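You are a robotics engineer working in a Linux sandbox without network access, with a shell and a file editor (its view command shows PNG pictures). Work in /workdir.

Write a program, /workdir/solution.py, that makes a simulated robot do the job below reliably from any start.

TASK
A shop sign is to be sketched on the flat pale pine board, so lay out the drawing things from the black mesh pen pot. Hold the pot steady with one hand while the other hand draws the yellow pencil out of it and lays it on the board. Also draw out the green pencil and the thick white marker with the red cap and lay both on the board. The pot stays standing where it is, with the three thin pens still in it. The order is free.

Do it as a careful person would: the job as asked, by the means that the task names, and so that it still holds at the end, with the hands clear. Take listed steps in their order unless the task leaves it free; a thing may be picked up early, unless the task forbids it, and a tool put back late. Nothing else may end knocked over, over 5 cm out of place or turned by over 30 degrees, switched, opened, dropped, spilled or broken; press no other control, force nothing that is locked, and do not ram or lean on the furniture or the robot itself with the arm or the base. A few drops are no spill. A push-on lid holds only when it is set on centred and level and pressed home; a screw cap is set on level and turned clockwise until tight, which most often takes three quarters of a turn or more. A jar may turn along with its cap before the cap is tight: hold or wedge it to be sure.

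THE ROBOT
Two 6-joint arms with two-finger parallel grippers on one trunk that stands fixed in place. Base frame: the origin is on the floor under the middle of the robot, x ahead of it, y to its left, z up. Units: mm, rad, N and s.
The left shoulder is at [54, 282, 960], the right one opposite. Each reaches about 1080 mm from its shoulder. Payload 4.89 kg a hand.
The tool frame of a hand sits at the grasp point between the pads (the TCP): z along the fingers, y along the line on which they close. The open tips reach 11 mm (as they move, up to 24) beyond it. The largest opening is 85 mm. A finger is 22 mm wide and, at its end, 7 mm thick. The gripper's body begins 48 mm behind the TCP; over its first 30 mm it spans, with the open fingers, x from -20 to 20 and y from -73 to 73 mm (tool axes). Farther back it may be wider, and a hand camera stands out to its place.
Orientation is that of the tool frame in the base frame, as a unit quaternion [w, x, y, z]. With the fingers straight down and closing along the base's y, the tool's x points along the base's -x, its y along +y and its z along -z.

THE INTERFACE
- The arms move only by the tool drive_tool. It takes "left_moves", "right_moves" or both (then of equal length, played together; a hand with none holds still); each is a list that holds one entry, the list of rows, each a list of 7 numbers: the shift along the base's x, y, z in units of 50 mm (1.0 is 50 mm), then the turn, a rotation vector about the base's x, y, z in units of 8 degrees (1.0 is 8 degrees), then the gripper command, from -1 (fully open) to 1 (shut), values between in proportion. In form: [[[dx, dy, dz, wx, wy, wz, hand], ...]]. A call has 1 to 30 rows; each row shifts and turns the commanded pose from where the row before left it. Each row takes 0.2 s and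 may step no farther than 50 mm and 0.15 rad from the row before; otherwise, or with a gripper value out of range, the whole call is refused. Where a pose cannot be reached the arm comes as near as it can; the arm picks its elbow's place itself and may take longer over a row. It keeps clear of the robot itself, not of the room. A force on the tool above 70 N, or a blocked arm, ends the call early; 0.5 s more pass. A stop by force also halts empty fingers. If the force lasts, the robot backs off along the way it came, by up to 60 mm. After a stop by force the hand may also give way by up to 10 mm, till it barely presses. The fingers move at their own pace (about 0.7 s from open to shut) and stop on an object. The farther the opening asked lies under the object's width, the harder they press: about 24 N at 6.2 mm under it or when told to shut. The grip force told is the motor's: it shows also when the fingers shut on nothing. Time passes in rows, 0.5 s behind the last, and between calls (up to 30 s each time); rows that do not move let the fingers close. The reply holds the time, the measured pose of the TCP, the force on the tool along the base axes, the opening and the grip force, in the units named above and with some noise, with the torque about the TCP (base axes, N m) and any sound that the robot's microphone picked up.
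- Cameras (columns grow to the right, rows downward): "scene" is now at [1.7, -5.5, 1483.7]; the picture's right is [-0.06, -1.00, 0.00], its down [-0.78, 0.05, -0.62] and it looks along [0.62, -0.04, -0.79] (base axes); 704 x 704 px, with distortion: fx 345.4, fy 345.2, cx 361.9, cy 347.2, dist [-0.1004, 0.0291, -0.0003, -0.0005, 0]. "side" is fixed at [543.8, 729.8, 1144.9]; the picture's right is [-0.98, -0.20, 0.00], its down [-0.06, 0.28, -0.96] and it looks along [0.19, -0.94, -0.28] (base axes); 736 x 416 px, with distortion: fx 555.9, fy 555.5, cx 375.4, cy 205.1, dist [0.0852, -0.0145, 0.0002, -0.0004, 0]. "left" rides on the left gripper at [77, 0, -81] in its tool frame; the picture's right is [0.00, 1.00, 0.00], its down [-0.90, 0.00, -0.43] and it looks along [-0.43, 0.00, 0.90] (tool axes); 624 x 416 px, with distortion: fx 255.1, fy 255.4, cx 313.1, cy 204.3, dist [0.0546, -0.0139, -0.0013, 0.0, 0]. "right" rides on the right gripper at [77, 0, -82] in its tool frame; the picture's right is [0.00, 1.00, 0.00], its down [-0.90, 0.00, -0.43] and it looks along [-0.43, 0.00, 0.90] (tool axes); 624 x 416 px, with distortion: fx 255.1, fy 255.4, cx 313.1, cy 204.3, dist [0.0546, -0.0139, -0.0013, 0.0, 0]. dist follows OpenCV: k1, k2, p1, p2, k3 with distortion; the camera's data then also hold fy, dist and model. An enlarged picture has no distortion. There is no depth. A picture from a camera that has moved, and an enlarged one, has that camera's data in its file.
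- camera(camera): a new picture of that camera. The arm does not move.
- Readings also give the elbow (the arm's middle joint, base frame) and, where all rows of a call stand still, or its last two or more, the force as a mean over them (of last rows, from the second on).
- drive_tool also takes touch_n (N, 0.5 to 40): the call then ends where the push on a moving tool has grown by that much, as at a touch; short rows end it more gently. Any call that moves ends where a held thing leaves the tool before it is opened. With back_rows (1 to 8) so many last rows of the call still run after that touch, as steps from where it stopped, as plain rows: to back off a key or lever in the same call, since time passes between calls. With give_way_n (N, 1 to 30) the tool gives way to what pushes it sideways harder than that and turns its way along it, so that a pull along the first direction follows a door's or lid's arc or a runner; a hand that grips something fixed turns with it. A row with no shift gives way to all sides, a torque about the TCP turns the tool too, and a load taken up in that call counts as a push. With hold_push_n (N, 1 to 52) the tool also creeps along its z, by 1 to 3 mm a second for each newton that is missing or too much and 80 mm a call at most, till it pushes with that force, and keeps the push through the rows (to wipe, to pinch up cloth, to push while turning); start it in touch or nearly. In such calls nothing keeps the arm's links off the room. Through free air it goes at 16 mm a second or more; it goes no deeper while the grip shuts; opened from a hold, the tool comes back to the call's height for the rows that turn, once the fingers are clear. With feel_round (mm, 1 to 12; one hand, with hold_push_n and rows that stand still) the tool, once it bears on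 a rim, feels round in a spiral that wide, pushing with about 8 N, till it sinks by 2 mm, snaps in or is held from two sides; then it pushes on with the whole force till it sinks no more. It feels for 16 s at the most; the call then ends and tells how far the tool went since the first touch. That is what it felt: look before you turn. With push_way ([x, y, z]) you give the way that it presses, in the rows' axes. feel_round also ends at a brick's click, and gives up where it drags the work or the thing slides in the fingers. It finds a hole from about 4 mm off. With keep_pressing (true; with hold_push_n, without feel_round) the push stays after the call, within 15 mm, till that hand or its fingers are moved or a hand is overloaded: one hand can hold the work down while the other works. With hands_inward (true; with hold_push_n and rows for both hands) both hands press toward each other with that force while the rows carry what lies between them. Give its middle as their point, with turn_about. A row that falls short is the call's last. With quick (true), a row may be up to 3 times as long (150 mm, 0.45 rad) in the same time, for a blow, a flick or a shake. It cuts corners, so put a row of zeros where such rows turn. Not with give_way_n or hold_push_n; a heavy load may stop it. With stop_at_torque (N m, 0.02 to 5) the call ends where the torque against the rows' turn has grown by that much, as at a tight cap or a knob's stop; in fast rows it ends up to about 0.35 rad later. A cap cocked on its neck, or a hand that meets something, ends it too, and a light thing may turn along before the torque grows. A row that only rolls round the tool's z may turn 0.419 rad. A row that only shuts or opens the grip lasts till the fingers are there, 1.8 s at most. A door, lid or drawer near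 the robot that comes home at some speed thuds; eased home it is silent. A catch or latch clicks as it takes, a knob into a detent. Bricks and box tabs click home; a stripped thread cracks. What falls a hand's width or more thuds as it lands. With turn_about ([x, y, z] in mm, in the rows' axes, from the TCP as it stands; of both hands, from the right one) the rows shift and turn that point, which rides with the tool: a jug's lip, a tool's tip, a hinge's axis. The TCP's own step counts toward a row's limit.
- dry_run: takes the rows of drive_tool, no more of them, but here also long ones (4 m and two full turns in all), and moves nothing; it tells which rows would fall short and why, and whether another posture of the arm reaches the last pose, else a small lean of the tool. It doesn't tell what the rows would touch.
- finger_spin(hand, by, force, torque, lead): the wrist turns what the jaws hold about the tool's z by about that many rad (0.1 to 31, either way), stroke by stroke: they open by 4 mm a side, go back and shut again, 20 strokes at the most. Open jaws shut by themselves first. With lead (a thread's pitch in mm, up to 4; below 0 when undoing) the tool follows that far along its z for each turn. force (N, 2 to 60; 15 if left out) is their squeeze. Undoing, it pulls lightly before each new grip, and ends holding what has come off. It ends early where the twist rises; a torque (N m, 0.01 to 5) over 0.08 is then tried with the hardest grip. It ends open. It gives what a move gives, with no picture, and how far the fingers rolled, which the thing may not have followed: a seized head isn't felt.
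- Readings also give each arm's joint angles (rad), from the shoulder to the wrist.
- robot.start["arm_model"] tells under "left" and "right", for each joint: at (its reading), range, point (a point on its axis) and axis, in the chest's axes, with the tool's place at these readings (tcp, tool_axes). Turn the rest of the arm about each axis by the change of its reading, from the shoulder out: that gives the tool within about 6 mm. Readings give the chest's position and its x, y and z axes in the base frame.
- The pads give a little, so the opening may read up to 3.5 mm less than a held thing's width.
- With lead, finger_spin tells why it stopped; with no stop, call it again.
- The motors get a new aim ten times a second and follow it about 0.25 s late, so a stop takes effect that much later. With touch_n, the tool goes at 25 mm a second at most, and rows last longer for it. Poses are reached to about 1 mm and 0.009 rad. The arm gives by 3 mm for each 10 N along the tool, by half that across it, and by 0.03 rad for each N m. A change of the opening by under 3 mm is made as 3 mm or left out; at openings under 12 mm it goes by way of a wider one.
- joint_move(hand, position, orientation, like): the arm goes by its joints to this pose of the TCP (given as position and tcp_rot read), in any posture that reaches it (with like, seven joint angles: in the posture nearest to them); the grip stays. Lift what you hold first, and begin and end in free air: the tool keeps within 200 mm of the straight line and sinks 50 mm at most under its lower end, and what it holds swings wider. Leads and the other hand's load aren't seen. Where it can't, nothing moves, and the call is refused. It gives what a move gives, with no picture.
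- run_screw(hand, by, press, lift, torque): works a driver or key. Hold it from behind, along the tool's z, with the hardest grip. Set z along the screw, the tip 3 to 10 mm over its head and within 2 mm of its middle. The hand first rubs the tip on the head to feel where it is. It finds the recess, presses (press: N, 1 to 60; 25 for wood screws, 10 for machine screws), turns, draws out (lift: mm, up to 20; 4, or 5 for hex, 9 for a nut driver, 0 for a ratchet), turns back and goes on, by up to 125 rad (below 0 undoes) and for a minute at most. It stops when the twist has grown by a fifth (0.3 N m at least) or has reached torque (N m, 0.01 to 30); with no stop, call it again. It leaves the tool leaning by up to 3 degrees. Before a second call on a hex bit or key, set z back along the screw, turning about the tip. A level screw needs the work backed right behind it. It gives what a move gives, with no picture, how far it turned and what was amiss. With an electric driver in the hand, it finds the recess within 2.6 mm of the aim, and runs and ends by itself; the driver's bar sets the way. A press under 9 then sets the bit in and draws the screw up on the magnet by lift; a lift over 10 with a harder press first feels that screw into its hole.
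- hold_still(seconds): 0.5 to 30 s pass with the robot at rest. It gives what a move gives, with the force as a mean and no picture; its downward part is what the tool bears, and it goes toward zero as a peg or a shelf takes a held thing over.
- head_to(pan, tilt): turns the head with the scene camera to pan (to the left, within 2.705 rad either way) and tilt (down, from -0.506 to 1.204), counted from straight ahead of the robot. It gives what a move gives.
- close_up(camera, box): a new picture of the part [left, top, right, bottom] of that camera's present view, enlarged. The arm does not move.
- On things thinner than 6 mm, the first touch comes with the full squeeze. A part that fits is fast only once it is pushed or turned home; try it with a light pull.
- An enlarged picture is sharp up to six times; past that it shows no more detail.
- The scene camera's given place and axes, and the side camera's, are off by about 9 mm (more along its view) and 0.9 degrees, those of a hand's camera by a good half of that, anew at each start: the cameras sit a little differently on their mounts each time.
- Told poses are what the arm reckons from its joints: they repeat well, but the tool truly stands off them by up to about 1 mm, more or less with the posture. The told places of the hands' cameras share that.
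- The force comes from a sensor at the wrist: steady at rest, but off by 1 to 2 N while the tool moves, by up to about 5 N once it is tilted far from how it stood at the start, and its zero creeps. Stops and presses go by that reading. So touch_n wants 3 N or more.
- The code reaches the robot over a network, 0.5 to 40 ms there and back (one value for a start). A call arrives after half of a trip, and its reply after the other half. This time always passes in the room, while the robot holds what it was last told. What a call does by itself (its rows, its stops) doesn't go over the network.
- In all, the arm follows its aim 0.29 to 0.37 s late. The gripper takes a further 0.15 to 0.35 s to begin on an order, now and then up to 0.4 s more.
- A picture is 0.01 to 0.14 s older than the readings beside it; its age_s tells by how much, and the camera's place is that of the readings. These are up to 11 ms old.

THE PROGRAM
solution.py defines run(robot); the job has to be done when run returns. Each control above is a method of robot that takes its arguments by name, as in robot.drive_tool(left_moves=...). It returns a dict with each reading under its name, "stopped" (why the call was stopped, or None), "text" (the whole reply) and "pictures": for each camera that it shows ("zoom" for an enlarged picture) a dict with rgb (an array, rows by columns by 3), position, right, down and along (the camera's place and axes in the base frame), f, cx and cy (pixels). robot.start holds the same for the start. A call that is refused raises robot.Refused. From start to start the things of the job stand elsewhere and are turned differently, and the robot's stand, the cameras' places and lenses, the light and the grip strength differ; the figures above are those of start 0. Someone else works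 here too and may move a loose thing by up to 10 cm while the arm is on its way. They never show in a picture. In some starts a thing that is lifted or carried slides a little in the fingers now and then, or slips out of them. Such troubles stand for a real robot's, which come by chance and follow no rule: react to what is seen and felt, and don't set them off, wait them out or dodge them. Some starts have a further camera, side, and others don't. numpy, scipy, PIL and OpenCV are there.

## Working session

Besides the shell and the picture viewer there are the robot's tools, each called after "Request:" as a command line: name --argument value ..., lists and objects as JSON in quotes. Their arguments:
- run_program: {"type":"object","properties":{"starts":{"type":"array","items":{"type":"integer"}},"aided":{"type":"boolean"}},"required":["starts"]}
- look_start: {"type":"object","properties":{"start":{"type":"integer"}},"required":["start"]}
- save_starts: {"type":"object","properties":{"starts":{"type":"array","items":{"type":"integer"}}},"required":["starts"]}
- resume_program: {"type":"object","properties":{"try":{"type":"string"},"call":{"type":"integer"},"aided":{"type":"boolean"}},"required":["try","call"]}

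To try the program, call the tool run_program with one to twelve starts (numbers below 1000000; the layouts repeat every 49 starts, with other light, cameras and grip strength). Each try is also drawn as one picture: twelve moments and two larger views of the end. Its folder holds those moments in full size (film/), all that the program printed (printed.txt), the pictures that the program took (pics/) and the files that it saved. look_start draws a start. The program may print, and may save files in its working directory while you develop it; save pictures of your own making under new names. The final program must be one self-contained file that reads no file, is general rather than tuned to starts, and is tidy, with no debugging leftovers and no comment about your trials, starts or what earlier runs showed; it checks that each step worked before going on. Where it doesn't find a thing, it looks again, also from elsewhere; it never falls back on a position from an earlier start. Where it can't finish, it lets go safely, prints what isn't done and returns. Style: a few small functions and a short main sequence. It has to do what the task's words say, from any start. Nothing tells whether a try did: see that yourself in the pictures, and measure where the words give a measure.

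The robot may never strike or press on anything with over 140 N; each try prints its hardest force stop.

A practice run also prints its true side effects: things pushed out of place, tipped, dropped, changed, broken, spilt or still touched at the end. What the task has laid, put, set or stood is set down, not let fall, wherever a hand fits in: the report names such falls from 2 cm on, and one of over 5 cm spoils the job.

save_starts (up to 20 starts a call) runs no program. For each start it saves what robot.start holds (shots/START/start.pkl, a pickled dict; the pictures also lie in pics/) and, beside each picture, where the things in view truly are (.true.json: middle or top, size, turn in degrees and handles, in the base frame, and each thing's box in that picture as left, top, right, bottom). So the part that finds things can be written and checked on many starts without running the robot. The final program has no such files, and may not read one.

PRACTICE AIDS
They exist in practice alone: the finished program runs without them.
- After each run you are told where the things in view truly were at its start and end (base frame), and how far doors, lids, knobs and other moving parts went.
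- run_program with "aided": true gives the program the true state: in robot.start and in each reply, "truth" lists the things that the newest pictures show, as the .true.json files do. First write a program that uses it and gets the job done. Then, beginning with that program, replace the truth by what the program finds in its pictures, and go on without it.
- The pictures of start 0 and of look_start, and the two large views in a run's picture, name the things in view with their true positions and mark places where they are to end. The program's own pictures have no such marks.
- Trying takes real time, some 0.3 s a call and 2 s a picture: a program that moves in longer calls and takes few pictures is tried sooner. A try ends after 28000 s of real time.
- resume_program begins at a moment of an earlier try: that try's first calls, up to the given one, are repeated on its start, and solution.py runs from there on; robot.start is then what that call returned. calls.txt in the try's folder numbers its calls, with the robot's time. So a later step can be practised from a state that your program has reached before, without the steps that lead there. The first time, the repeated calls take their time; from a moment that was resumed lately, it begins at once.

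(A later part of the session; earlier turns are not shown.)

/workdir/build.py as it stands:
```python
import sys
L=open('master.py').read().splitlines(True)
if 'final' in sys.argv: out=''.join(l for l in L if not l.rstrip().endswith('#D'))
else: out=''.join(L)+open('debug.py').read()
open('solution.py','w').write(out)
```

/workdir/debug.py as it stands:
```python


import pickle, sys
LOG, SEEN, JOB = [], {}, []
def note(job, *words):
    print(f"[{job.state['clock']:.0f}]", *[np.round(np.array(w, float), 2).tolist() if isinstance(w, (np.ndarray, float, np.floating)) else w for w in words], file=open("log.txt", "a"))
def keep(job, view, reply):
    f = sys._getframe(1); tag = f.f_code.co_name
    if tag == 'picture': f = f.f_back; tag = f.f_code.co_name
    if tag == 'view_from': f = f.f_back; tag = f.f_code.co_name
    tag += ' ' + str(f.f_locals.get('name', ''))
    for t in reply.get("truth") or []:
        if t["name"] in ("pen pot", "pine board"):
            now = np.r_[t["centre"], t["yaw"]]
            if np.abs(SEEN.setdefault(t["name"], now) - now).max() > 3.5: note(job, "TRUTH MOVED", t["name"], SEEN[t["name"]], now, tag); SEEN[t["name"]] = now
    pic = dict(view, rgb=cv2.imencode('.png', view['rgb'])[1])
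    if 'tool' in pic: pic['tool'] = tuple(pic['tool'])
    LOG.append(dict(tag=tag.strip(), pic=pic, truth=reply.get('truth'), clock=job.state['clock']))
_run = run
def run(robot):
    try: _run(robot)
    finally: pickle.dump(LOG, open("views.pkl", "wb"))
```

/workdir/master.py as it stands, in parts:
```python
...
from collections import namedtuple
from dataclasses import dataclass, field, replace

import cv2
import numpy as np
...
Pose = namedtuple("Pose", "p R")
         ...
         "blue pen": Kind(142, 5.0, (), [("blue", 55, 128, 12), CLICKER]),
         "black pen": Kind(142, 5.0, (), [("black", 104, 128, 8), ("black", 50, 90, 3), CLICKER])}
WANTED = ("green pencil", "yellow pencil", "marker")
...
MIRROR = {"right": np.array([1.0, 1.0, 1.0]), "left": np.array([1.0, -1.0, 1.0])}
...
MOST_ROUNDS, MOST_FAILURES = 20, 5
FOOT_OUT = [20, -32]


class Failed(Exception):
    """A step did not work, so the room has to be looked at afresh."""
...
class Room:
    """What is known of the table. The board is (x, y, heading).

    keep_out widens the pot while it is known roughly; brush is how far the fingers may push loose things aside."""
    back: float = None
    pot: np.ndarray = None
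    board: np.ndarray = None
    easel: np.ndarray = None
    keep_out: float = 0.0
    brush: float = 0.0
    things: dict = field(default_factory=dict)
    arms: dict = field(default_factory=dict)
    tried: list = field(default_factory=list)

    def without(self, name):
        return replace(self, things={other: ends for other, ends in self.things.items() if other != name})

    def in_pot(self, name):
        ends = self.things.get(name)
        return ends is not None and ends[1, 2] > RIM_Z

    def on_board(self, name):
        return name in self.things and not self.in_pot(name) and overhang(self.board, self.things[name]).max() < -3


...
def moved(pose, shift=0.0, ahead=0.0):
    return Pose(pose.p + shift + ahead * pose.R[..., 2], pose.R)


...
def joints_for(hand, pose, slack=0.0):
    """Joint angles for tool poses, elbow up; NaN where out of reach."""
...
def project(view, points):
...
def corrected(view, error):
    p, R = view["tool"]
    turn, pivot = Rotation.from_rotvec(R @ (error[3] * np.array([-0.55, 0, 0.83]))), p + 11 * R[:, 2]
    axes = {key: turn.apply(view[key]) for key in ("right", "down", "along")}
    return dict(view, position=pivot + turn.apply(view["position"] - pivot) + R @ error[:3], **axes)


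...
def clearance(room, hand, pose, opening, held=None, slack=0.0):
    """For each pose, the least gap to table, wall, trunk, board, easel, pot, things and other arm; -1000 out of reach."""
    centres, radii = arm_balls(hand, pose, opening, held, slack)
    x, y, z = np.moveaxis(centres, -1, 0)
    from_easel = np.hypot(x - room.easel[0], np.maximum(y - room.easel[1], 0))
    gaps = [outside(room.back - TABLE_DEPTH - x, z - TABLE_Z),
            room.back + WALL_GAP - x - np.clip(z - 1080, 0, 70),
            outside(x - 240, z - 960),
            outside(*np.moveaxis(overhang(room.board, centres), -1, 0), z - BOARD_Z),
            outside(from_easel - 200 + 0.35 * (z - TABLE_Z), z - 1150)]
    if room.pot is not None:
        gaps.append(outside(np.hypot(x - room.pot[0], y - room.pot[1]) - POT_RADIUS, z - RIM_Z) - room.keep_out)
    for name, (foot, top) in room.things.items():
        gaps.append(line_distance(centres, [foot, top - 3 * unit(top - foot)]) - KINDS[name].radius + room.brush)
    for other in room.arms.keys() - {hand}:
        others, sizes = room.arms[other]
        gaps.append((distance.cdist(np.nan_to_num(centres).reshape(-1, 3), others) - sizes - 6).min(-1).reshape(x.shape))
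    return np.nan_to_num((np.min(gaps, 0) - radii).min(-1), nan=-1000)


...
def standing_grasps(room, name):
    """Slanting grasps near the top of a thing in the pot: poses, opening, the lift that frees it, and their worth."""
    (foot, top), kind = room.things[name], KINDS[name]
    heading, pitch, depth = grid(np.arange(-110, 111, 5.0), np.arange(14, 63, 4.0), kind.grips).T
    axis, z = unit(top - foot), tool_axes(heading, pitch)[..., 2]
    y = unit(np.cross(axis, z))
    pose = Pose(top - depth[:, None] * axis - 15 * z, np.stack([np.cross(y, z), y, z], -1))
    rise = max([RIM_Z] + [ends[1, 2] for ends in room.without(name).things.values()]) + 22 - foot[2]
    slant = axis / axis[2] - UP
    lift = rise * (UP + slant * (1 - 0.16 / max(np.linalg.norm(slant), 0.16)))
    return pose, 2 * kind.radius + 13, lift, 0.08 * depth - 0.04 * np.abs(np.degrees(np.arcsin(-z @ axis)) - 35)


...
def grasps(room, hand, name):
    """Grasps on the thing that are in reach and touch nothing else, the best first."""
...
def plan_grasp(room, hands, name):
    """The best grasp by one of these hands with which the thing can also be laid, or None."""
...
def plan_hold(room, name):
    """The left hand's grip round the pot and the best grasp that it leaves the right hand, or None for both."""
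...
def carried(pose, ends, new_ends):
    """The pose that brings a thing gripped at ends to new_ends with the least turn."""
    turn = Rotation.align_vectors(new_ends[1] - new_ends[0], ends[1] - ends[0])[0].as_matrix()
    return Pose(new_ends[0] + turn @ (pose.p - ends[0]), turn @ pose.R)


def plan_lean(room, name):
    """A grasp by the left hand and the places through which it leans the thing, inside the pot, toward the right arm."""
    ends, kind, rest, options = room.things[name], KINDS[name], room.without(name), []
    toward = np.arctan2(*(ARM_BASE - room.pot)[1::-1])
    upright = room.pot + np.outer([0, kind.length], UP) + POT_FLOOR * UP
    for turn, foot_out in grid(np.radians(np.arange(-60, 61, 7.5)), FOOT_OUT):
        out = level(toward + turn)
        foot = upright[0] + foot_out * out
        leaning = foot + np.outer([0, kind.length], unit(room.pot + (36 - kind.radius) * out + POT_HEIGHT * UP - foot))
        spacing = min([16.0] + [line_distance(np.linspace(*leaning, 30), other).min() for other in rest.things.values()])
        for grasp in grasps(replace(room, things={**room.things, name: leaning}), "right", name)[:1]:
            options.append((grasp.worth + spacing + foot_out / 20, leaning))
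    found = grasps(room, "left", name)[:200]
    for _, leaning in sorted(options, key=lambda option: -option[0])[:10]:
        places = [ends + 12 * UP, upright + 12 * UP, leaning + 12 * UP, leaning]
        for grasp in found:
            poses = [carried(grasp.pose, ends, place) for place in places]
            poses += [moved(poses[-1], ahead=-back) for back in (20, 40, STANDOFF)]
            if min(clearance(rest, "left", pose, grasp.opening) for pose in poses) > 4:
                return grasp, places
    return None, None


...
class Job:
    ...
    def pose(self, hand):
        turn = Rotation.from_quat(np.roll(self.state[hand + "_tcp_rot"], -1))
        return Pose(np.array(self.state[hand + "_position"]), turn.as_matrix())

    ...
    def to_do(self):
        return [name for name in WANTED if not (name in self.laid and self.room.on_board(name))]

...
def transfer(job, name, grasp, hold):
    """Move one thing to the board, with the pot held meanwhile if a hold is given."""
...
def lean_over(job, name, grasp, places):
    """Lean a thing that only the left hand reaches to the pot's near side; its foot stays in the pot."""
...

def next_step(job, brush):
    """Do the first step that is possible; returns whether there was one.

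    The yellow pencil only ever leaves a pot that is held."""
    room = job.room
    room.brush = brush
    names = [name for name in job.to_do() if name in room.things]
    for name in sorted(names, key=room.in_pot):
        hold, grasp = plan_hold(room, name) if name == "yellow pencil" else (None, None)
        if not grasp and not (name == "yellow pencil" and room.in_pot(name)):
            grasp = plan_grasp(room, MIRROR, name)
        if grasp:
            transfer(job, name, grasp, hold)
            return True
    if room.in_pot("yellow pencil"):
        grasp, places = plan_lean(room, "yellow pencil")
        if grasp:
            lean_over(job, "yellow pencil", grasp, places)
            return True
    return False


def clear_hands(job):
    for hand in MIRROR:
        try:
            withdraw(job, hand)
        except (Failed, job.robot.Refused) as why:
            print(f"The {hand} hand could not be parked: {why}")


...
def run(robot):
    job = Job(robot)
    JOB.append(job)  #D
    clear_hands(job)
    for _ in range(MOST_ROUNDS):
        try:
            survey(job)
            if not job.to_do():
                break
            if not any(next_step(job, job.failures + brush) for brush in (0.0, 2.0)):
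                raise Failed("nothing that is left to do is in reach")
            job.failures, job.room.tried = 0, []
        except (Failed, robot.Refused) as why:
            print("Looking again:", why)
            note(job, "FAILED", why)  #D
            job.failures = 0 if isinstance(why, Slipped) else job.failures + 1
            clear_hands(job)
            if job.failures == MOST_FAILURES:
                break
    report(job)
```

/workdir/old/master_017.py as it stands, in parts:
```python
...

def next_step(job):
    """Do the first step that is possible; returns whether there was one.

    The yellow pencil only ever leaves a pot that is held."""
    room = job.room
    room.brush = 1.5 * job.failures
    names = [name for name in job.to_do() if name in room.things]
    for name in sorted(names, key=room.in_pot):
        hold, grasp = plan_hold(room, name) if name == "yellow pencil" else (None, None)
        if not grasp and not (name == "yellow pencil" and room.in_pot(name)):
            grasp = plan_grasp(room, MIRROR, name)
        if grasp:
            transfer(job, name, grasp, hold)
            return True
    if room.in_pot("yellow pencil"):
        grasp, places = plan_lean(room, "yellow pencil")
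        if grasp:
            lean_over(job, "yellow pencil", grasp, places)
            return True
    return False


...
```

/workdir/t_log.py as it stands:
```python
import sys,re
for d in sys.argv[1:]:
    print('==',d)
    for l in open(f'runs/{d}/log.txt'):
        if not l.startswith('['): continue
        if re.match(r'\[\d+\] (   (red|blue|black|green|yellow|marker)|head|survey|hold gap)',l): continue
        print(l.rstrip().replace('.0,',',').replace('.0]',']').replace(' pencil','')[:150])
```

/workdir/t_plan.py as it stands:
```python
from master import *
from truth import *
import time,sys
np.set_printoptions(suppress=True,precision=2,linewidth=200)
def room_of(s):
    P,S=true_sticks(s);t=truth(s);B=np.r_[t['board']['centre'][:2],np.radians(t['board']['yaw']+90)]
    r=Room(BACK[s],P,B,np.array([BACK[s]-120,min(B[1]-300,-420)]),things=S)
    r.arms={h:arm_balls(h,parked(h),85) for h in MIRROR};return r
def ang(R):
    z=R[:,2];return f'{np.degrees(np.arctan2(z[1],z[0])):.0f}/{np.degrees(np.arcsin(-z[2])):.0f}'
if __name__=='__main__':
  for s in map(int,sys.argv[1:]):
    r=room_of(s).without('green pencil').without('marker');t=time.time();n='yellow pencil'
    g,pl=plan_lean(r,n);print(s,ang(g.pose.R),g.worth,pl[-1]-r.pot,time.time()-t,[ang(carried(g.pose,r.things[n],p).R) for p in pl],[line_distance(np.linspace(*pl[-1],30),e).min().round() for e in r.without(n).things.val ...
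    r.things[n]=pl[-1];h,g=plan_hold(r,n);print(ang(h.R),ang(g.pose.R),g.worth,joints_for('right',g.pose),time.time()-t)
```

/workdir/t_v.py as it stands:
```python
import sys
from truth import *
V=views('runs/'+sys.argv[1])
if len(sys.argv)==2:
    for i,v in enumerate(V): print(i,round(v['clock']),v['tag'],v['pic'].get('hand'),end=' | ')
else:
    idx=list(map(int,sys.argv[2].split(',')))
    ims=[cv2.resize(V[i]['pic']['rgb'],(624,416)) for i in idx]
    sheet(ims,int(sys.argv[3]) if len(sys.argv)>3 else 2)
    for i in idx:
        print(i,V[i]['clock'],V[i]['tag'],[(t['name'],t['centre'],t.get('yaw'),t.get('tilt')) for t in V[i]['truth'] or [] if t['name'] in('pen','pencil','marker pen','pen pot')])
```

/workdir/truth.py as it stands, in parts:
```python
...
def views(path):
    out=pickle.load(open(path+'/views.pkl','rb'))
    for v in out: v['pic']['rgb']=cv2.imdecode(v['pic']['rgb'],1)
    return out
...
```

```bash
cd /workdir; python3 - <<'E'
s=open('master.py').read()
def rep(a,b,n=1):
    global s
    assert s.count(a)==n,(a,s.count(a))
    s=s.replace(a,b)
rep("FOOT_OUT = [20, -32]\n","")
rep("np.radians(np.arange(-60, 61, 7.5)), FOOT_OUT):","np.radians(np.arange(-60, 61, 5.0)), [20, -32]):")
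rep('''toward the right arm."""
    ends, kind''','''toward the right arm.

    It is left either nearly upright or with its foot against the far wall, for between these it would topple."""
    ends, kind''')
rep('''    keep_out widens the pot while it is known roughly; brush is how far the fingers may push loose things aside."""''',
'''    keep_out widens the pot while it is known roughly. Where no ordinary grasp is left, leeway lets the fingers
    brush that far past loose things and grip that much nearer their tips."""''')
rep("    brush: float = 0.0","    leeway: float = 0.0")
rep("+ room.brush)","+ room.leeway)")
rep("axis - 15 * z,","axis - (15 + min(room.leeway, 4)) * z,")
a=s.index("def next_step(");b=s.index("def clear_hands(")
s=s[:a]+'''def next_step(job):
    """Do the first step that is possible. The yellow pencil only ever leaves a pot that is held."""
    room = job.room
    names = sorted((name for name in job.to_do() if name in room.things), key=room.in_pot)
    for leeway, name in product((0, 2, 4), names):
        room.leeway = job.failures + leeway
        hold, grasp = plan_hold(room, name) if name == "yellow pencil" else (None, None)
        if not grasp and not (name == "yellow pencil" and room.in_pot(name)):
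            grasp = plan_grasp(room, MIRROR, name)
        if grasp:
            return transfer(job, name, grasp, hold)
    room.leeway = job.failures
    grasp, places = plan_lean(room, "yellow pencil") if room.in_pot("yellow pencil") else (None, None)
    if not grasp:
        raise Failed("nothing that is left to do is in reach")
    lean_over(job, "yellow pencil", grasp, places)


'''+s[b:]
rep('''            if not any(next_step(job, job.failures + brush) for brush in (0.0, 2.0)):
                raise Failed("nothing that is left to do is in reach")
''','''            next_step(job)
''')
rep("from dataclasses import dataclass, field, replace\n","from dataclasses import dataclass, field, replace\nfrom itertools import product\n")
open('master.py','w').write(s)
E
grep -n brush master.py; python3 build.py; cat > t_lean2.py <<'E'
from t_plan import *
import pickle
n='yellow pencil'
for s in (32,42):
    r=room_of(s).without('green pencil').without('marker')
    for lw in (0,2,4):
        r.leeway=lw;t=time.time();print(s,lw,plan_hold(r,n)[1] is not None,round(time.time()-t,1))
    r.leeway=0;t=time.time()
    g,pl=plan_lean(r,n);print(s,ang(g.pose.R),g.worth,(pl[-1]-r.pot).round().tolist(),time.time()-t,[ang(carried(g.pose,r.things[n],p).R) for p in pl])
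    r.things[n]=pl[-1]
    for lw in (0,4):
        r.leeway=lw;h,g=plan_hold(r,n);print(ang(h.R),ang(g.pose.R),g.worth,g.lift,joints_for('right',g.pose),len(grasps(r,'right',n)))
r=Room(**pickle.load(open('runs/023_start1061/room.pkl','rb')).__class__((k if k!='brush' else 'leeway',v) for k,v in pickle.load(open('runs/023_start1061/room.pkl','rb')).items()))
for lw in (0,2,4):
    r.leeway=lw;h,g=plan_hold(r,n);print(g and (ang(h.R),ang(g.pose.R),g.worth,g.lift,joints_for('right',g.pose),len(grasps(r,'right',n))))
E
python3 t_lean2.py
```

```text
61:    brush that far past loose things and grip that much nearer their tips."""
32 0 False 0.3
32 2 False 0.3
32 4 False 0.3
32 25/46 12.927397230026058 [[5.0, 32.0, 3.0], [-9.0, -63.0, 146.0]] 1.575735330581665 ['25/46', '18/47', '39/26', '39/26']
-50/20 45/26 9.062553206923477 [-11.87 -82.89 163.  ] [0.64 1.57 0.19 2.87 1.44 0.48] 5
-50/20 45/22 10.91388903163237 [-11.87 -82.89 163.  ] [0.63 1.56 0.25 3.   1.43 0.45] 18
42 0 False 0.3
42 2 False 0.3
42 4 False 0.3
42 5/50 12.950272153501244 [[-14.0, -14.0, 3.0], [-30.0, -29.0, 174.0]] 4.416654825210571 ['5/50', '11/46', '14/40', '14/40']
-50/20 45/26 13.196010460502457 [  0.   0. 163.] [ 0.61  1.46  0.41  2.98  1.41 -0.08] 99
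-50/20 45/26 13.37009030325808 [  0.   0. 163.] [ 0.61  1.44  0.45  3.    1.41 -0.08] 121
('-50/20', '50/26', np.float64(7.998791358046981), array([-15.8 , -84.58, 163.95]), array([0.61, 1.58, 0.18, 2.86, 1.34, 0.37]), 2)
('-50/20', '50/22', np.float64(9.353962465369424), array([-15.8 , -84.58, 163.95]), array([0.61, 1.59, 0.2 , 2.96, 1.33, 0.35]), 9)
('-50/20', '50/22', np.float64(10.46066194636859), array([-15.8 , -84.58, 163.95]), array([0.61, 1.57, 0.24, 2.99, 1.33, 0.35]), 17)
```

Request:
run_program --starts '[1061,81,179,228,277,326,238,287]'

```text
start 1061: the program ran to its end; ended at 350 s after 170 calls; force stops 0; side effects: none; picture: runs/027_start1061/film.png
truly, at the start (base frame, mm): pen pot middle [838.0, 410.0, 784.0], turned -136.0 degrees; pencil middle [846.0, 379.0, 824.0], turned 105.0 degrees; pine board middle [718.0, -97.0, 745.0], turned -6.0 degrees; pencil middle [830.0, 440.0, 824.0], turned -74.0 degrees; marker pen middle [852.0, 420.0, 806.0], turned -29.0 degrees; earring card middle [906.0, 590.0, 1306.0], turned -90.0 degrees; pen middle [810.0, 416.0, 810.0], turned -16.0 degrees; earring card middle [906.0, 470.0, 1306.0], turned -90.0 degrees; pen middle [817.0, 391.0, 810.0], turned 46.0 degrees; pen middle [865.0, 401.0, 810.0], turned 160.0 degrees
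truly, at the end (base frame, mm): pen pot middle [839.0, 410.0, 784.0], turned -136.0 degrees; pencil middle [659.0, -89.0, 759.0], turned -95.0 degrees; pine board middle [718.0, -97.0, 745.0], turned -6.0 degrees; pencil middle [773.0, -101.0, 759.0], turned -96.0 degrees; marker pen middle [716.0, -96.0, 765.0], turned -96.0 degrees; table easel middle [808.0, -470.0, 938.0], turned -138.0 degrees; dust cloth middle [418.0, -759.0, 756.0], its own corners [[579.0, -820.0, 736.0], [400.0, -809.0, 736.0], [250.0, -709.0, 736.0], [471.0, -701.0, 738.0]], 20% lying open; pen middle [811.0, 416.0, 809.0], turned -16.0 degrees; pen middle [818.0, 390.0, 810.0], turned 53.0 degrees
Done: both pencils and the marker lie on the board.

start 81: the program ran to its end; ended at 481 s after 246 calls; force stops 0; side effects: pot of pens pen1 was pushed out of place; picture: runs/027_start81/film.png
truly, at the start (base frame, mm): pen pot middle [838.0, 410.0, 784.0], turned -136.0 degrees; pencil middle [846.0, 379.0, 824.0], turned 105.0 degrees; pine board middle [718.0, -97.0, 745.0], turned -6.0 degrees; pencil middle [830.0, 440.0, 824.0], turned -74.0 degrees; marker pen middle [852.0, 420.0, 806.0], turned -29.0 degrees; pen middle [810.0, 416.0, 810.0], turned -16.0 degrees; pen middle [817.0, 391.0, 810.0], turned 46.0 degrees
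truly, at the end (base frame, mm): pen pot middle [838.0, 407.0, 784.0], turned -136.0 degrees; pencil middle [663.0, -90.0, 759.0], turned -96.0 degrees; pine board middle [718.0, -97.0, 745.0], turned -6.0 degrees; pencil middle [772.0, -119.0, 759.0], turned -96.0 degrees; marker pen middle [720.0, -102.0, 763.0], turned -96.0 degrees; table easel middle [808.0, -470.0, 938.0], turned -138.0 degrees; dust cloth middle [418.0, -759.0, 756.0], its own corners [[579.0, -820.0, 736.0], [400.0, -809.0, 736.0], [250.0, -709.0, 736.0], [471.0, -701.0, 738.0]], 20% lying open
Looking again: the thing slipped out of the left hand
Looking again: the thing slipped out of the left hand
Done: both pencils and the marker lie on the board.

start 179: the program ran to its end; ended at 614 s after 336 calls; force stops 0; side effects: none; picture: runs/027_start179/film.png
truly, at the start (base frame, mm): pen pot middle [838.0, 410.0, 784.0], turned -136.0 degrees; pencil middle [846.0, 379.0, 824.0], turned 105.0 degrees; pine board middle [718.0, -97.0, 745.0], turned -6.0 degrees; pencil middle [830.0, 440.0, 824.0], turned -74.0 degrees; marker pen middle [852.0, 420.0, 806.0], turned -29.0 degrees
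truly, at the end (base frame, mm): pen pot middle [836.0, 391.0, 784.0], turned -146.0 degrees; pencil middle [774.0, -100.0, 759.0], turned -87.0 degrees; pine board middle [718.0, -97.0, 745.0], turned -6.0 degrees; pencil middle [661.0, -92.0, 759.0], turned -96.0 degrees; marker pen middle [718.0, -97.0, 765.0], turned -97.0 degrees; table easel middle [808.0, -470.0, 938.0], turned -138.0 degrees; dust cloth middle [418.0, -759.0, 756.0], its own corners [[579.0, -820.0, 736.0], [400.0, -809.0, 736.0], [250.0, -709.0, 736.0], [471.0, -701.0, 738.0]], 20% lying open; pen middle [810.0, 402.0, 809.0], turned -26.0 degrees; pen middle [812.0, 375.0, 809.0], turned 44.0 degrees
Looking again: the pot or the board is not where the first look showed it
Looking again: the pot or the board is not where the first look showed it
Looking again: the thing slipped out of the left hand
Looking again: the pot or the board is not where the first look showed it
Looking again: the pot or the board is not where the first look showed it
Looking again: the pot or the board is not where the first look showed it
Looking again: the pot or the board is not where the first look showed it
Looking again: the pot or the board is not where the first look showed it
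Done: both pencils and the marker lie on the board.

start 228: the program ran to its end; ended at 363 s after 177 calls; force stops 0; side effects: none; picture: runs/027_start228/film.png
truly, at the start (base frame, mm): pen pot middle [838.0, 410.0, 784.0], turned -136.0 degrees; pencil middle [846.0, 379.0, 824.0], turned 105.0 degrees; pine board middle [718.0, -97.0, 745.0], turned -6.0 degrees; pencil middle [830.0, 440.0, 824.0], turned -74.0 degrees; marker pen middle [852.0, 420.0, 806.0], turned -29.0 degrees; pen middle [810.0, 416.0, 810.0], turned -16.0 degrees; pen middle [817.0, 391.0, 810.0], turned 46.0 degrees; pen middle [865.0, 401.0, 810.0], turned 160.0 degrees; earring card middle [906.0, 470.0, 1306.0], turned -90.0 degrees; earring card middle [906.0, 590.0, 1306.0], turned -90.0 degrees
truly, at the end (base frame, mm): pen pot middle [838.0, 409.0, 784.0], turned -136.0 degrees; pencil middle [663.0, -92.0, 759.0], turned -96.0 degrees; pine board middle [718.0, -97.0, 745.0], turned -6.0 degrees; pencil middle [776.0, -104.0, 759.0], turned -96.0 degrees; marker pen middle [718.0, -98.0, 765.0], turned -96.0 degrees; table easel middle [808.0, -470.0, 938.0], turned -138.0 degrees; dust cloth middle [418.0, -759.0, 756.0], its own corners [[579.0, -820.0, 736.0], [400.0, -809.0, 736.0], [250.0, -709.0, 736.0], [471.0, -701.0, 738.0]], 20% lying open; pen middle [810.0, 416.0, 809.0], turned -16.0 degrees; pen middle [818.0, 389.0, 810.0], turned 56.0 degrees
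Done: both pencils and the marker lie on the board.

start 277: the program ran to its end; ended at 355 s after 174 calls; force stops 0; side effects: none; picture: runs/027_start277/film.png
truly, at the start (base frame, mm): pen pot middle [838.0, 410.0, 784.0], turned -136.0 degrees; pencil middle [846.0, 379.0, 824.0], turned 105.0 degrees; pine board middle [718.0, -97.0, 745.0], turned -6.0 degrees; pencil middle [830.0, 440.0, 824.0], turned -74.0 degrees; marker pen middle [852.0, 420.0, 806.0], turned -29.0 degrees; pen middle [810.0, 416.0, 810.0], turned -16.0 degrees; pen middle [817.0, 391.0, 810.0], turned 46.0 degrees; earring card middle [906.0, 470.0, 1306.0], turned -90.0 degrees
truly, at the end (base frame, mm): pen pot middle [838.0, 409.0, 784.0], turned -136.0 degrees; pencil middle [660.0, -91.0, 759.0], turned -96.0 degrees; pine board middle [718.0, -97.0, 745.0], turned -6.0 degrees; pencil middle [775.0, -104.0, 759.0], turned -96.0 degrees; marker pen middle [716.0, -100.0, 765.0], turned -96.0 degrees; table easel middle [808.0, -470.0, 938.0], turned -138.0 degrees; dust cloth middle [418.0, -759.0, 756.0], its own corners [[579.0, -820.0, 736.0], [400.0, -809.0, 736.0], [250.0, -709.0, 736.0], [471.0, -701.0, 738.0]], 20% lying open; pen middle [810.0, 415.0, 809.0], turned -13.0 degrees; pen middle [818.0, 389.0, 810.0], turned 53.0 degrees
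Done: both pencils and the marker lie on the board.

start 326: the program ran to its end; ended at 512 s after 251 calls; force stops 0; side effects: none; picture: runs/027_start326/film.png
truly, at the start (base frame, mm): pen pot middle [838.0, 410.0, 784.0], turned -136.0 degrees; pencil middle [846.0, 379.0, 824.0], turned 105.0 degrees; pine board middle [718.0, -97.0, 745.0], turned -6.0 degrees; pencil middle [830.0, 440.0, 824.0], turned -74.0 degrees; marker pen middle [852.0, 420.0, 806.0], turned -29.0 degrees
truly, at the end (base frame, mm): pen pot middle [839.0, 409.0, 784.0], turned -135.0 degrees; pencil middle [664.0, -94.0, 759.0], turned -96.0 degrees; pine board middle [718.0, -97.0, 745.0], turned -6.0 degrees; pencil middle [774.0, -104.0, 759.0], turned -96.0 degrees; marker pen middle [715.0, -99.0, 765.0], turned -98.0 degrees; table easel middle [808.0, -470.0, 938.0], turned -138.0 degrees; dust cloth middle [418.0, -759.0, 756.0], its own corners [[579.0, -820.0, 736.0], [400.0, -809.0, 736.0], [250.0, -709.0, 736.0], [471.0, -701.0, 738.0]], 20% lying open; pen middle [811.0, 416.0, 809.0], turned -15.0 degrees; pen middle [820.0, 389.0, 810.0], turned 59.0 degrees
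Looking again: the thing slipped out of the left hand
Looking again: the thing slipped out of the right hand
Done: both pencils and the marker lie on the board.

start 238: the program ran to its end; ended at 342 s after 171 calls; force stops 0; side effects: none; picture: runs/027_start238/film.png
truly, at the start (base frame, mm): pen pot middle [864.0, 360.0, 784.0], turned 1.0 degrees; pencil middle [880.0, 388.0, 824.0], turned -118.0 degrees; pine board middle [798.0, -91.0, 745.0], turned -26.0 degrees; pencil middle [849.0, 332.0, 824.0], turned 63.0 degrees; marker pen middle [848.0, 362.0, 806.0], turned 107.0 degrees; earring card middle [906.0, 470.0, 1306.0], turned -90.0 degrees; pen middle [851.0, 384.0, 810.0], turned -63.0 degrees; earring card middle [906.0, 590.0, 1306.0], turned -90.0 degrees; pen middle [880.0, 336.0, 810.0], turned 121.0 degrees; pen middle [892.0, 359.0, 810.0], turned -177.0 degrees
truly, at the end (base frame, mm): pen pot middle [864.0, 359.0, 784.0], turned 0.0 degrees; pencil middle [776.0, -80.0, 759.0], turned 66.0 degrees; pine board middle [798.0, -91.0, 745.0], turned -26.0 degrees; pencil middle [753.0, -62.0, 759.0], turned -116.0 degrees; marker pen middle [803.0, -90.0, 765.0], turned 64.0 degrees; table easel middle [808.0, -470.0, 938.0], turned -138.0 degrees; dust cloth middle [418.0, -759.0, 756.0], its own corners [[579.0, -820.0, 736.0], [400.0, -809.0, 736.0], [250.0, -709.0, 736.0], [471.0, -701.0, 738.0]], 20% lying open
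Done: both pencils and the marker lie on the board.

start 287: the program ran to its end; ended at 352 s after 173 calls; force stops 0; side effects: none; picture: runs/027_start287/film.png
truly, at the start (base frame, mm): pen pot middle [864.0, 360.0, 784.0], turned 1.0 degrees; pencil middle [880.0, 388.0, 824.0], turned -118.0 degrees; pine board middle [798.0, -91.0, 745.0], turned -26.0 degrees; pencil middle [849.0, 332.0, 824.0], turned 63.0 degrees; marker pen middle [848.0, 362.0, 806.0], turned 107.0 degrees; earring card middle [906.0, 470.0, 1306.0], turned -90.0 degrees; pen middle [851.0, 384.0, 810.0], turned -63.0 degrees; earring card middle [906.0, 590.0, 1306.0], turned -90.0 degrees; pen middle [880.0, 336.0, 810.0], turned 121.0 degrees; pen middle [892.0, 359.0, 810.0], turned -177.0 degrees
truly, at the end (base frame, mm): pen pot middle [864.0, 359.0, 784.0], turned 0.0 degrees; pencil middle [853.0, -115.0, 759.0], turned -103.0 degrees; pine board middle [798.0, -91.0, 745.0], turned -26.0 degrees; pencil middle [750.0, -64.0, 759.0], turned -116.0 degrees; marker pen middle [799.0, -93.0, 765.0], turned 57.0 degrees; table easel middle [808.0, -470.0, 938.0], turned -138.0 degrees; dust cloth middle [418.0, -759.0, 756.0], its own corners [[579.0, -820.0, 736.0], [400.0, -809.0, 736.0], [250.0, -709.0, 736.0], [471.0, -701.0, 738.0]], 20% lying open
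Done: both pencils and the marker lie on the board.
```

```bash
cd /workdir; python3 t_log.py 027_start81 | grep -v lying; grep -E "^\[[0-9]+\]    (blue|yellow)" runs/027_start81/log.txt | sed 's/\.0//g' | cut -c1-90; echo; grep -E "survey|plan|lean|FAILED the t|STOP|holdpot|aim|gap|head" runs/027_start179/log.txt | sed 's/\.0\b//g' | cut -c1-150
```

```text
== 027_start81
[34] plan green left [826.68, 459.37, 877.18] [0.08, -0.9, -0.44] 13.98 None
[43] aim green left 0.54 0.36
[49] gap 6.3 38.0 [0.4, -0.4, 0.7]
[58] STOP left stopped in row 8 (left hand): the held thing left the tool; the commanded pose is now the
[58] FAILED the thing slipped out of the left hand
[99]    wide green 0.52 [[639, 389, 739], [692, 225, 739]]
[104]    near green 0.5 [[653, 374, 739], [703, 209, 739]]
[104] plan green left [677.94, 291.4, 759.8] [-0, 0, -1] 9.36 None
[109] aim green left 0.56 -0.69
[115] gap 7.6 38.3 [0.7, -0.2, 0.9]
[127] board 0.96 6.3
[132] down -0.59 [0.8, -0.2, 0.3] 6.3
[174] plan marker left [849.84, 430.27, 859.31] [0.14, -0.82, -0.56] 10.2 None
[182] aim marker left 0.59 -0.58
[188] gap 16.8 38.7 [1.4, -0.4, 0.9]
[199] STOP left stopped in row 15 (left hand): the held thing left the tool; the commanded pose is now the
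[199] FAILED the thing slipped out of the left hand
[240]    wide marker 0.37 [[654, 102, 744], [785, 133, 744]]
[248]    near marker 0.5 [[661, 86, 744], [793, 114, 744]]
[248] plan marker right [727.26, 99.62, 759.55] [-0, -0, -1] 9.3 None
[255] aim marker right 0.38 -5.63
[261] gap 16.8 39.2 [-0.4, 0.7, 0.7]
[274] board 0.83 16.4
[279] STOP right stopped in row 8 (right hand): the force on the tool changed by as much as was asked; the
[279] down 2.66 [-0.3, 0.4, 1.4] 16.4
[318] lean [0.58, 0.27, -0.77] [[843, 440, 738], [829.26, 344.89, 880.65]]
[326] aim yellow left 0.63 -0.6
[331] gap 7.6 39.0 [0.6, -0.7, 0.3]
[382] plan yellow right [822.08, 346.19, 867.49] [0.66, 0.66, -0.37] 10.64 [0.6, -0.72, -0.34]
[388] holdpot 0.75 0.75
[410] aim yellow right 0.48 0.51
[416] gap 7.6 38.8 [-2.4, -0.5, 3.5]
[428] board 0.75 7.6
[432] down 0.48 [-1.1, 0.3, -1.7] 7.6
[34]    yellow pencil 0.45 [[844, 390, 738], [849, 368, 908]]
[34]    blue pen 0.41 [[824, 397, 738], [813, 384, 879]]
[94]    yellow pencil 0.46 [[844, 390, 738], [849, 368, 908]]
[94]    blue pen 0.4 [[825, 396, 738], [813, 384, 879]]
[174]    yellow pencil 0.46 [[844, 390, 738], [849, 367, 908]]
[174]    blue pen 0.4 [[824, 396, 738], [812, 384, 879]]
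[236]    yellow pencil 0.47 [[843, 390, 738], [849, 367, 908]]
[236]    blue pen 0.41 [[824, 396, 738], [813, 384, 879]]
[318]    yellow pencil 0.47 [[843, 390, 738], [849, 367, 908]]
[318]    blue pen 0.4 [[824, 396, 738], [813, 383, 879]]
[382]    yellow pencil 0.34 [[844, 440, 738], [830, 344, 880]]
[382]    blue pen 0.45 [[823, 394, 738], [803, 409, 878]]
[481]    yellow pencil 0 [[866, 424, 738], [780, 400, 885]]
[481]    blue pen 0.53 [[830, 376, 738], [830, 451, 858]]

[6] head 904 [822, 408, 735] 0.6 [700.44, -85.44, 1.46] 0.84
[35] survey [-4.69, -4.46, -10.21, 0] [7.71, 0.91, 2.56, 0.01] [835.59, 406.64, 735] 0.12 [718.05, -99.08, 1.47] 0.88 5
[37] head 904 [822, 408, 735] 0.6 [700.48, -85.5, 1.46] 0.83
[66] survey [-4.7, -4.41, -10.55, 0] [7.72, 0.81, 2.43, 0.01] [833.6, 408.4, 735] 0.09 [717.8, -99.28, 1.47] 0.89 5
[68] head 904 [822, 408, 735] 0.6 [700.48, -85.56, 1.46] 0.83
[97] survey [-4.61, -4.48, -10.56, -0] [7.68, 0.78, 2.4, 0.01] [834.9, 405.86, 735] 0.13 [718.02, -99.46, 1.47] 0.89 5
[97] plan green pencil left [820.19, 453.87, 878.21] [0.16, -0.89, -0.44] 13.99 None
[106] aim green pencil left 0.45 -2.05
[112] gap 7.1 36.6 [-1.6, 1.1, 0.6]
[128] STOP left stopped in row 4 (left hand): the held thing left the tool; the commanded pose is now the 
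[128] FAILED the thing slipped out of the left hand
[139] head 904 [822, 412, 735] 0.6 [699.74, -85.48, 1.46] 0.78
[166] survey [-4.59, -4.43, -10.64, -0] [7.67, 0.84, 2.39, 0.01] [835.41, 406.15, 735] 0.1 [717.72, -99.5, 1.47] 0.88 5
[168] head 904 [822, 412, 735] 0.6 [699.75, -85.5, 1.46] 0.78
[195] survey [-4.57, -4.41, -10.65, -0] [7.66, 0.92, 2.32, 0] [835.16, 406.83, 735] 0.1 [717.51, -99.05, 1.47] 0.88 5
[195] plan green pencil right [767.39, -104.93, 779.8] [0, 0, -1] 9.36 None
[204] aim green pencil right 0.78 -0.88
[210] gap 6.8 36.1 [0.5, -0.9, 0.7]
[231] head 904 [822, 412, 735] 0.61 [700.44, -85.68, 1.46] 0.83
[258] survey [-4.53, -4.35, -10.52, 0] [7.65, 1, 2.31, 0] [834.46, 406.36, 735] 0.1 [717.9, -99.29, 1.47] 0.89 5
[260] head 904 [822, 412, 735] 0.6 [700.44, -85.62, 1.46] 0.83
[288] survey [-4.52, -4.21, -10.37, 0] [7.66, 1.02, 2.47, 0.01] [836.9, 407.83, 735] 0.1 [718.24, -99.08, 1.47] 0.89 5
[290] head 904 [822, 412, 735] 0.6 [700.44, -85.62, 1.46] 0.83
[317] survey [-4.5, -4.2, -10.52, 0] [7.75, 1, 2.5, 0.01] [836.97, 407.73, 735] 0.1 [717.96, -99.07, 1.47] 0.89 5
[317] plan marker left [844.94, 426.55, 861.25] [0.08, -0.95, -0.31] 11.4 None
[325] aim marker left 0.15 -0
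[331] gap 16.3 36.1 [-2, 1.2, 0.9]
[364] head 904 [822, 412, 735] 0.65 [700.42, -85.5, 1.46] 0.83
[391] survey [-4.58, -4.3, -10.43, 0.01] [7.63, 1, 2.52, 0.01] [835.11, 407.06, 735] 0.1 [717.92, -99.13, 1.47] 0.89 5
[393] head 904 [822, 412, 735] 0.65 [700.43, -85.61, 1.46] 0.83
[420] survey [-4.61, -4.62, -10.62, -0] [7.61, 0.91, 2.49, 0.01] [834.15, 406.05, 735] 0.11 [718.16, -99.06, 1.47] 0.89 5
[420] lean [0.79, -0.07, -0.62] [[833.11, 438.03, 738], [836.23, 341.98, 880.65]]
[428] aim yellow pencil left 0.22 -5.93
[434] gap 8.2 36.8 [-0.1, 0.3, -0.8]
[455] head 904 [818, 404, 735] 0.68 [700.42, -85.61, 1.45] 0.83
[484] survey [-4.67, -4.71, -10.89, -0.01] [7.49, 0.81, 2.56, 0.01] [833.04, 399.3, 735] 0.11 [718.04, -99.21, 1.47] 0.89 5
[486] head 904 [818, 404, 735] 0.68 [700.43, -85.6, 1.46] 0.83
[514] survey [-4.65, -4.57, -10.72, -0.01] [7.54, 0.79, 2.52, 0.01] [832.2, 398.34, 735] 0.11 [718.05, -99.35, 1.47] 0.89 5
[514] plan yellow pencil right [826.05, 337, 868.27] [0.66, 0.66, -0.37] 11.21 [0.6, -0.72, -0.34]
[521] holdpot 0.47 -2.5
[532] hold gap 78.9 35.9 [-1.6, 1.4, -0.2]
[540] aim yellow pencil right 0.49 -6.06
[546] gap 7.5 37 [0.7, -0.9, -0.9]
[586] head 904 [818, 392, 735] 0.75 [698.86, -85.47, 1.47] 0.69
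[614] survey [14.44, 4.27, -18.88, 0] [7.49, 0.75, 2.39, 0.01] [835.28, 389.84, 735] 0.54 [717.59, -98.86, 1.47] 0.88 5
```

```bash
cd /workdir; python3 t_v.py 027_start81 | tr '|' '\n' | awk '$2>320 && $2<435' | tr '\n' '|'; cat > t_lean3.py <<'E'
from t_plan import *
n='yellow pencil'
r=room_of(32).without('green pencil').without('marker')
g,pl=plan_lean(r,n);ends=r.things[n]
P=[g.pose]+[carried(g.pose,ends,p) for p in pl]
for other in ('blue pen','red pen','black pen',None):
  rr=replace(r,things={other:r.things[other]} if other else {},pot=None if other else r.pot)
  out=[]
  for a,b in zip(P,P[1:]):
    for t in np.linspace(0,1,6)[1:]:
        R=Rotation.from_rotvec(t*Rotation.from_matrix(b.R@a.R.T).as_rotvec()).as_matrix()@a.R
        out.append(float(clearance(rr,'left',Pose(a.p*(1-t)+b.p*t,R),8).round(1)))
  print(other,out,[float(clearance(rr,'left',moved(P[-1],ahead=-k),21).round(1)) for k in (0,10,20,40)])
E
python3 t_lean3.py
```

```text
 51 326 aim yellow pencil left | 52 331 take yellow pencil left | 53 341 lean_over yellow pencil left | 54 354 wide_views None | 55 357 take_views left | 56 359 take_views left | 57 362 take_views left | 58 372 take_views right | 59 375 take_views right | 60 378 take_views right | 61 388 hold_pot left | 62 410 aim yellow pencil right | 63 416 take yellow pencil right | 64 428 carry yellow pencil right | 65 432 lay yellow pencil right |blue pen [16.5, 18.0, 19.4, 20.5, 21.7, 18.9, 18.1, 19.3, 18.8, 20.4, 11.6, 6.6, 0.6, 3.9, 9.8, 9.8, 9.8, 9.8, 9.8, 9.8] [4.5, 5.6, 10.1, 23.2]
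red pen [32.1, 33.7, 35.4, 37.1, 38.9, 33.8, 29.6, 26.6, 23.7, 20.2, 19.8, 21.4, 26.0, 33.8, 41.9, 41.7, 41.5, 41.3, 41.1, 40.9] [35.6, 38.4, 42.5, 53.6]
black pen [17.0, 17.8, 18.8, 19.9, 21.2, 19.3, 19.4, 18.0, 18.4, 21.0, 18.6, 20.6, 24.9, 29.4, 36.1, 35.9, 35.8, 35.6, 35.5, 35.3] [34.3, 43.5, 52.8, 71.3]
None [35.2, 37.6, 40.0, 42.4, 44.8, 44.8, 45.1, 45.5, 45.8, 46.2, 40.2, 34.6, 29.3, 24.2, 20.8, 18.6, 16.4, 14.2, 12.2, 10.2] [12.0, 19.7, 27.9, 44.1]
```

```bash
cd /workdir; python3 t_v.py 027_start81 51,52,53,56,62,63 3 | cut -c1-60
```

```text
51 325.5 aim yellow pencil []
52 331.2 take yellow pencil []
53 341.2 lean_over yellow pencil []
56 359.3 take_views []
62 409.8 aim yellow pencil []
63 416.0 take yellow pencil []
```

View /workdir/pics/m.png

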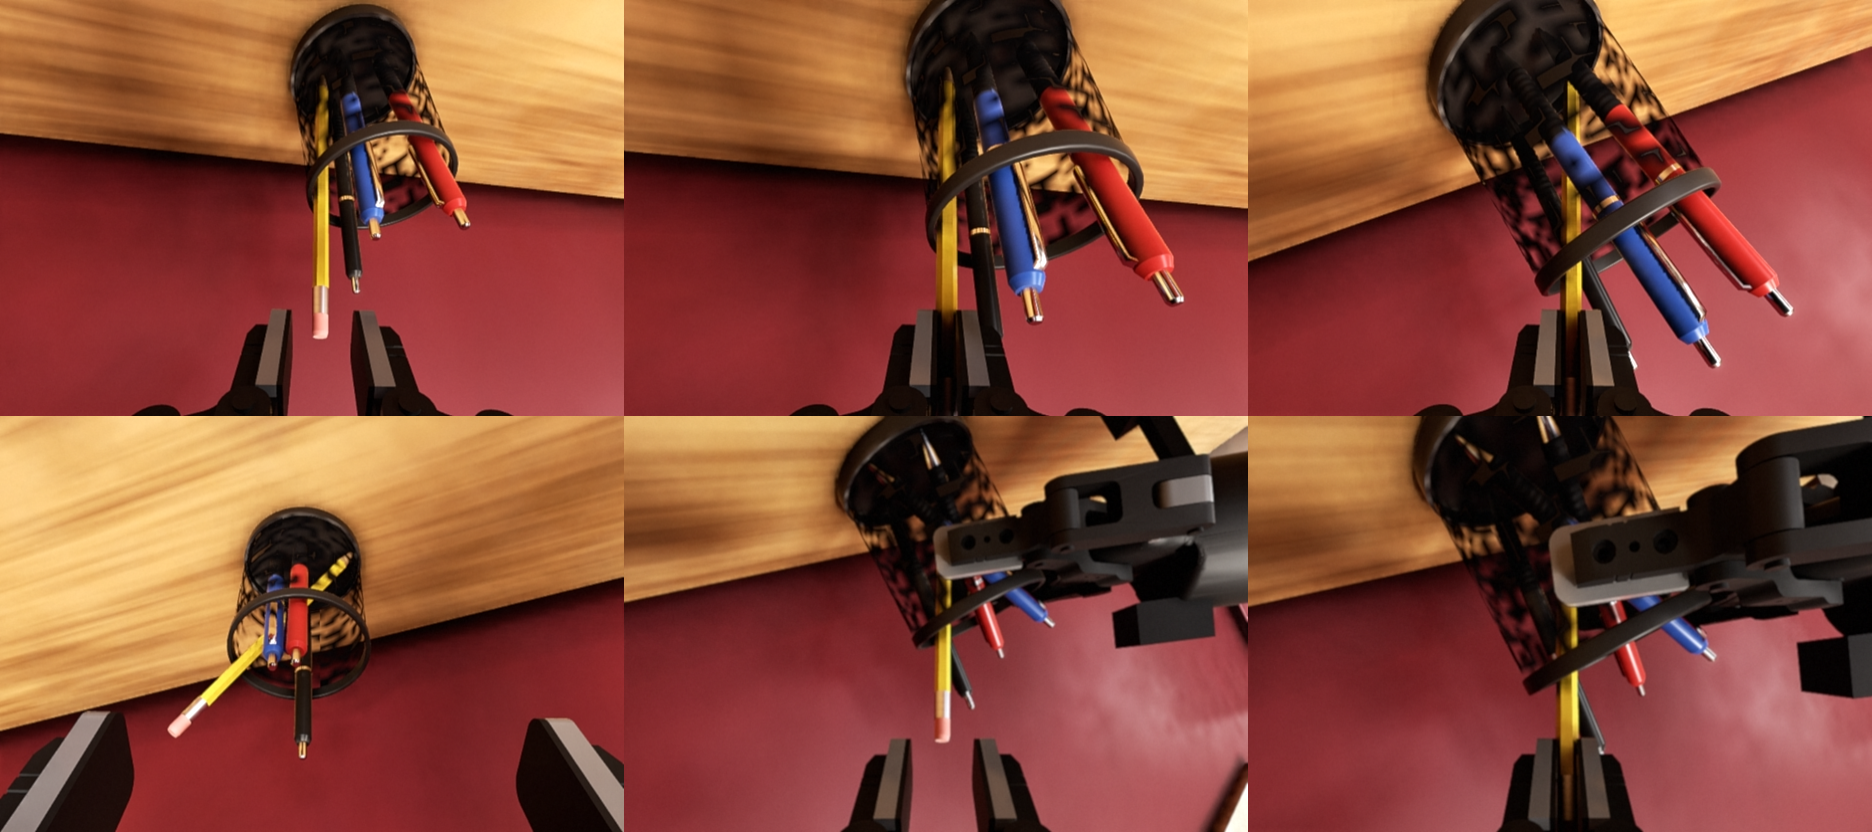

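```bash
cd /workdir; cat > t_pr.py <<'E'
from t_plan import *
V=views('runs/027_start81')
import re
e=[l for l in open('runs/027_start81/log.txt') if 'survey' in l][4];err=np.array(eval(re.search(r'survey (\[.*?\])',e).group(1)))
for i in (52,53):
    v=corrected(dict(V[i]['pic'],tool=Pose(*V[i]['pic']['tool'])),err)
    print(i,v['rgb'].shape,[np.round(project(v,np.array(p,float))) for p in ([813,383,879],[803,409,878])])
E
python3 t_pr.py; for s in 1061 228 277 326; do echo $s; grep -E "^\[[0-9]+\]    (blue|red) pen" runs/027_start$s/log.txt | sed 's/\.0//g;s/ pen//' | tail -6 | cut -c1-70 | paste - -; done
```

```text
52 (414, 624, 3) [array([412., 312.]), array([520., 293.])]
53 (414, 624, 3) [array([442., 367.]), array([517., 317.])]
1061
[185]    red 0.44 [[821, 416, 738], [802, 421, 879]]	[185]    blue 0.39 [[824, 398, 738], [813, 385, 879]]
[250]    red 0.43 [[821, 416, 738], [803, 421, 879]]	[250]    blue 0.37 [[823, 398, 738], [813, 385, 879]]
[350]    red 0.44 [[822, 417, 738], [802, 421, 879]]	[350]    blue 0.4 [[826, 398, 738], [814, 383, 879]]
228
[191]    red 0.39 [[822, 415, 738], [803, 420, 879]]	[191]    blue 0.4 [[824, 396, 738], [813, 384, 879]]
[261]    red 0.41 [[822, 415, 738], [802, 420, 878]]	[261]    blue 0.39 [[825, 396, 738], [813, 383, 879]]
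[363]    red 0.4 [[823, 414, 738], [802, 420, 878]]	[363]    blue 0.41 [[826, 396, 738], [815, 381, 879]]
277
[181]    red 0.38 [[819, 413, 738], [800, 418, 879]]	[181]    blue 0.42 [[824, 395, 738], [811, 382, 879]]
[246]    red 0.38 [[819, 413, 738], [801, 416, 879]]	[246]    blue 0.41 [[823, 394, 738], [811, 382, 879]]
[344]    red 0.39 [[820, 413, 738], [801, 417, 879]]	[344]    blue 0.43 [[824, 394, 738], [812, 380, 879]]
326
[320]    red 0.45 [[822, 414, 738], [803, 416, 879]]	[320]    blue 0.35 [[824, 395, 738], [814, 383, 879]]
[414]    red 0.45 [[822, 414, 738], [803, 417, 879]]	[414]    blue 0.36 [[826, 395, 738], [815, 380, 879]]
[512]    red 0.46 [[824, 414, 738], [804, 418, 879]]	[512]    blue 0.37 [[827, 395, 738], [817, 380, 879]]
```

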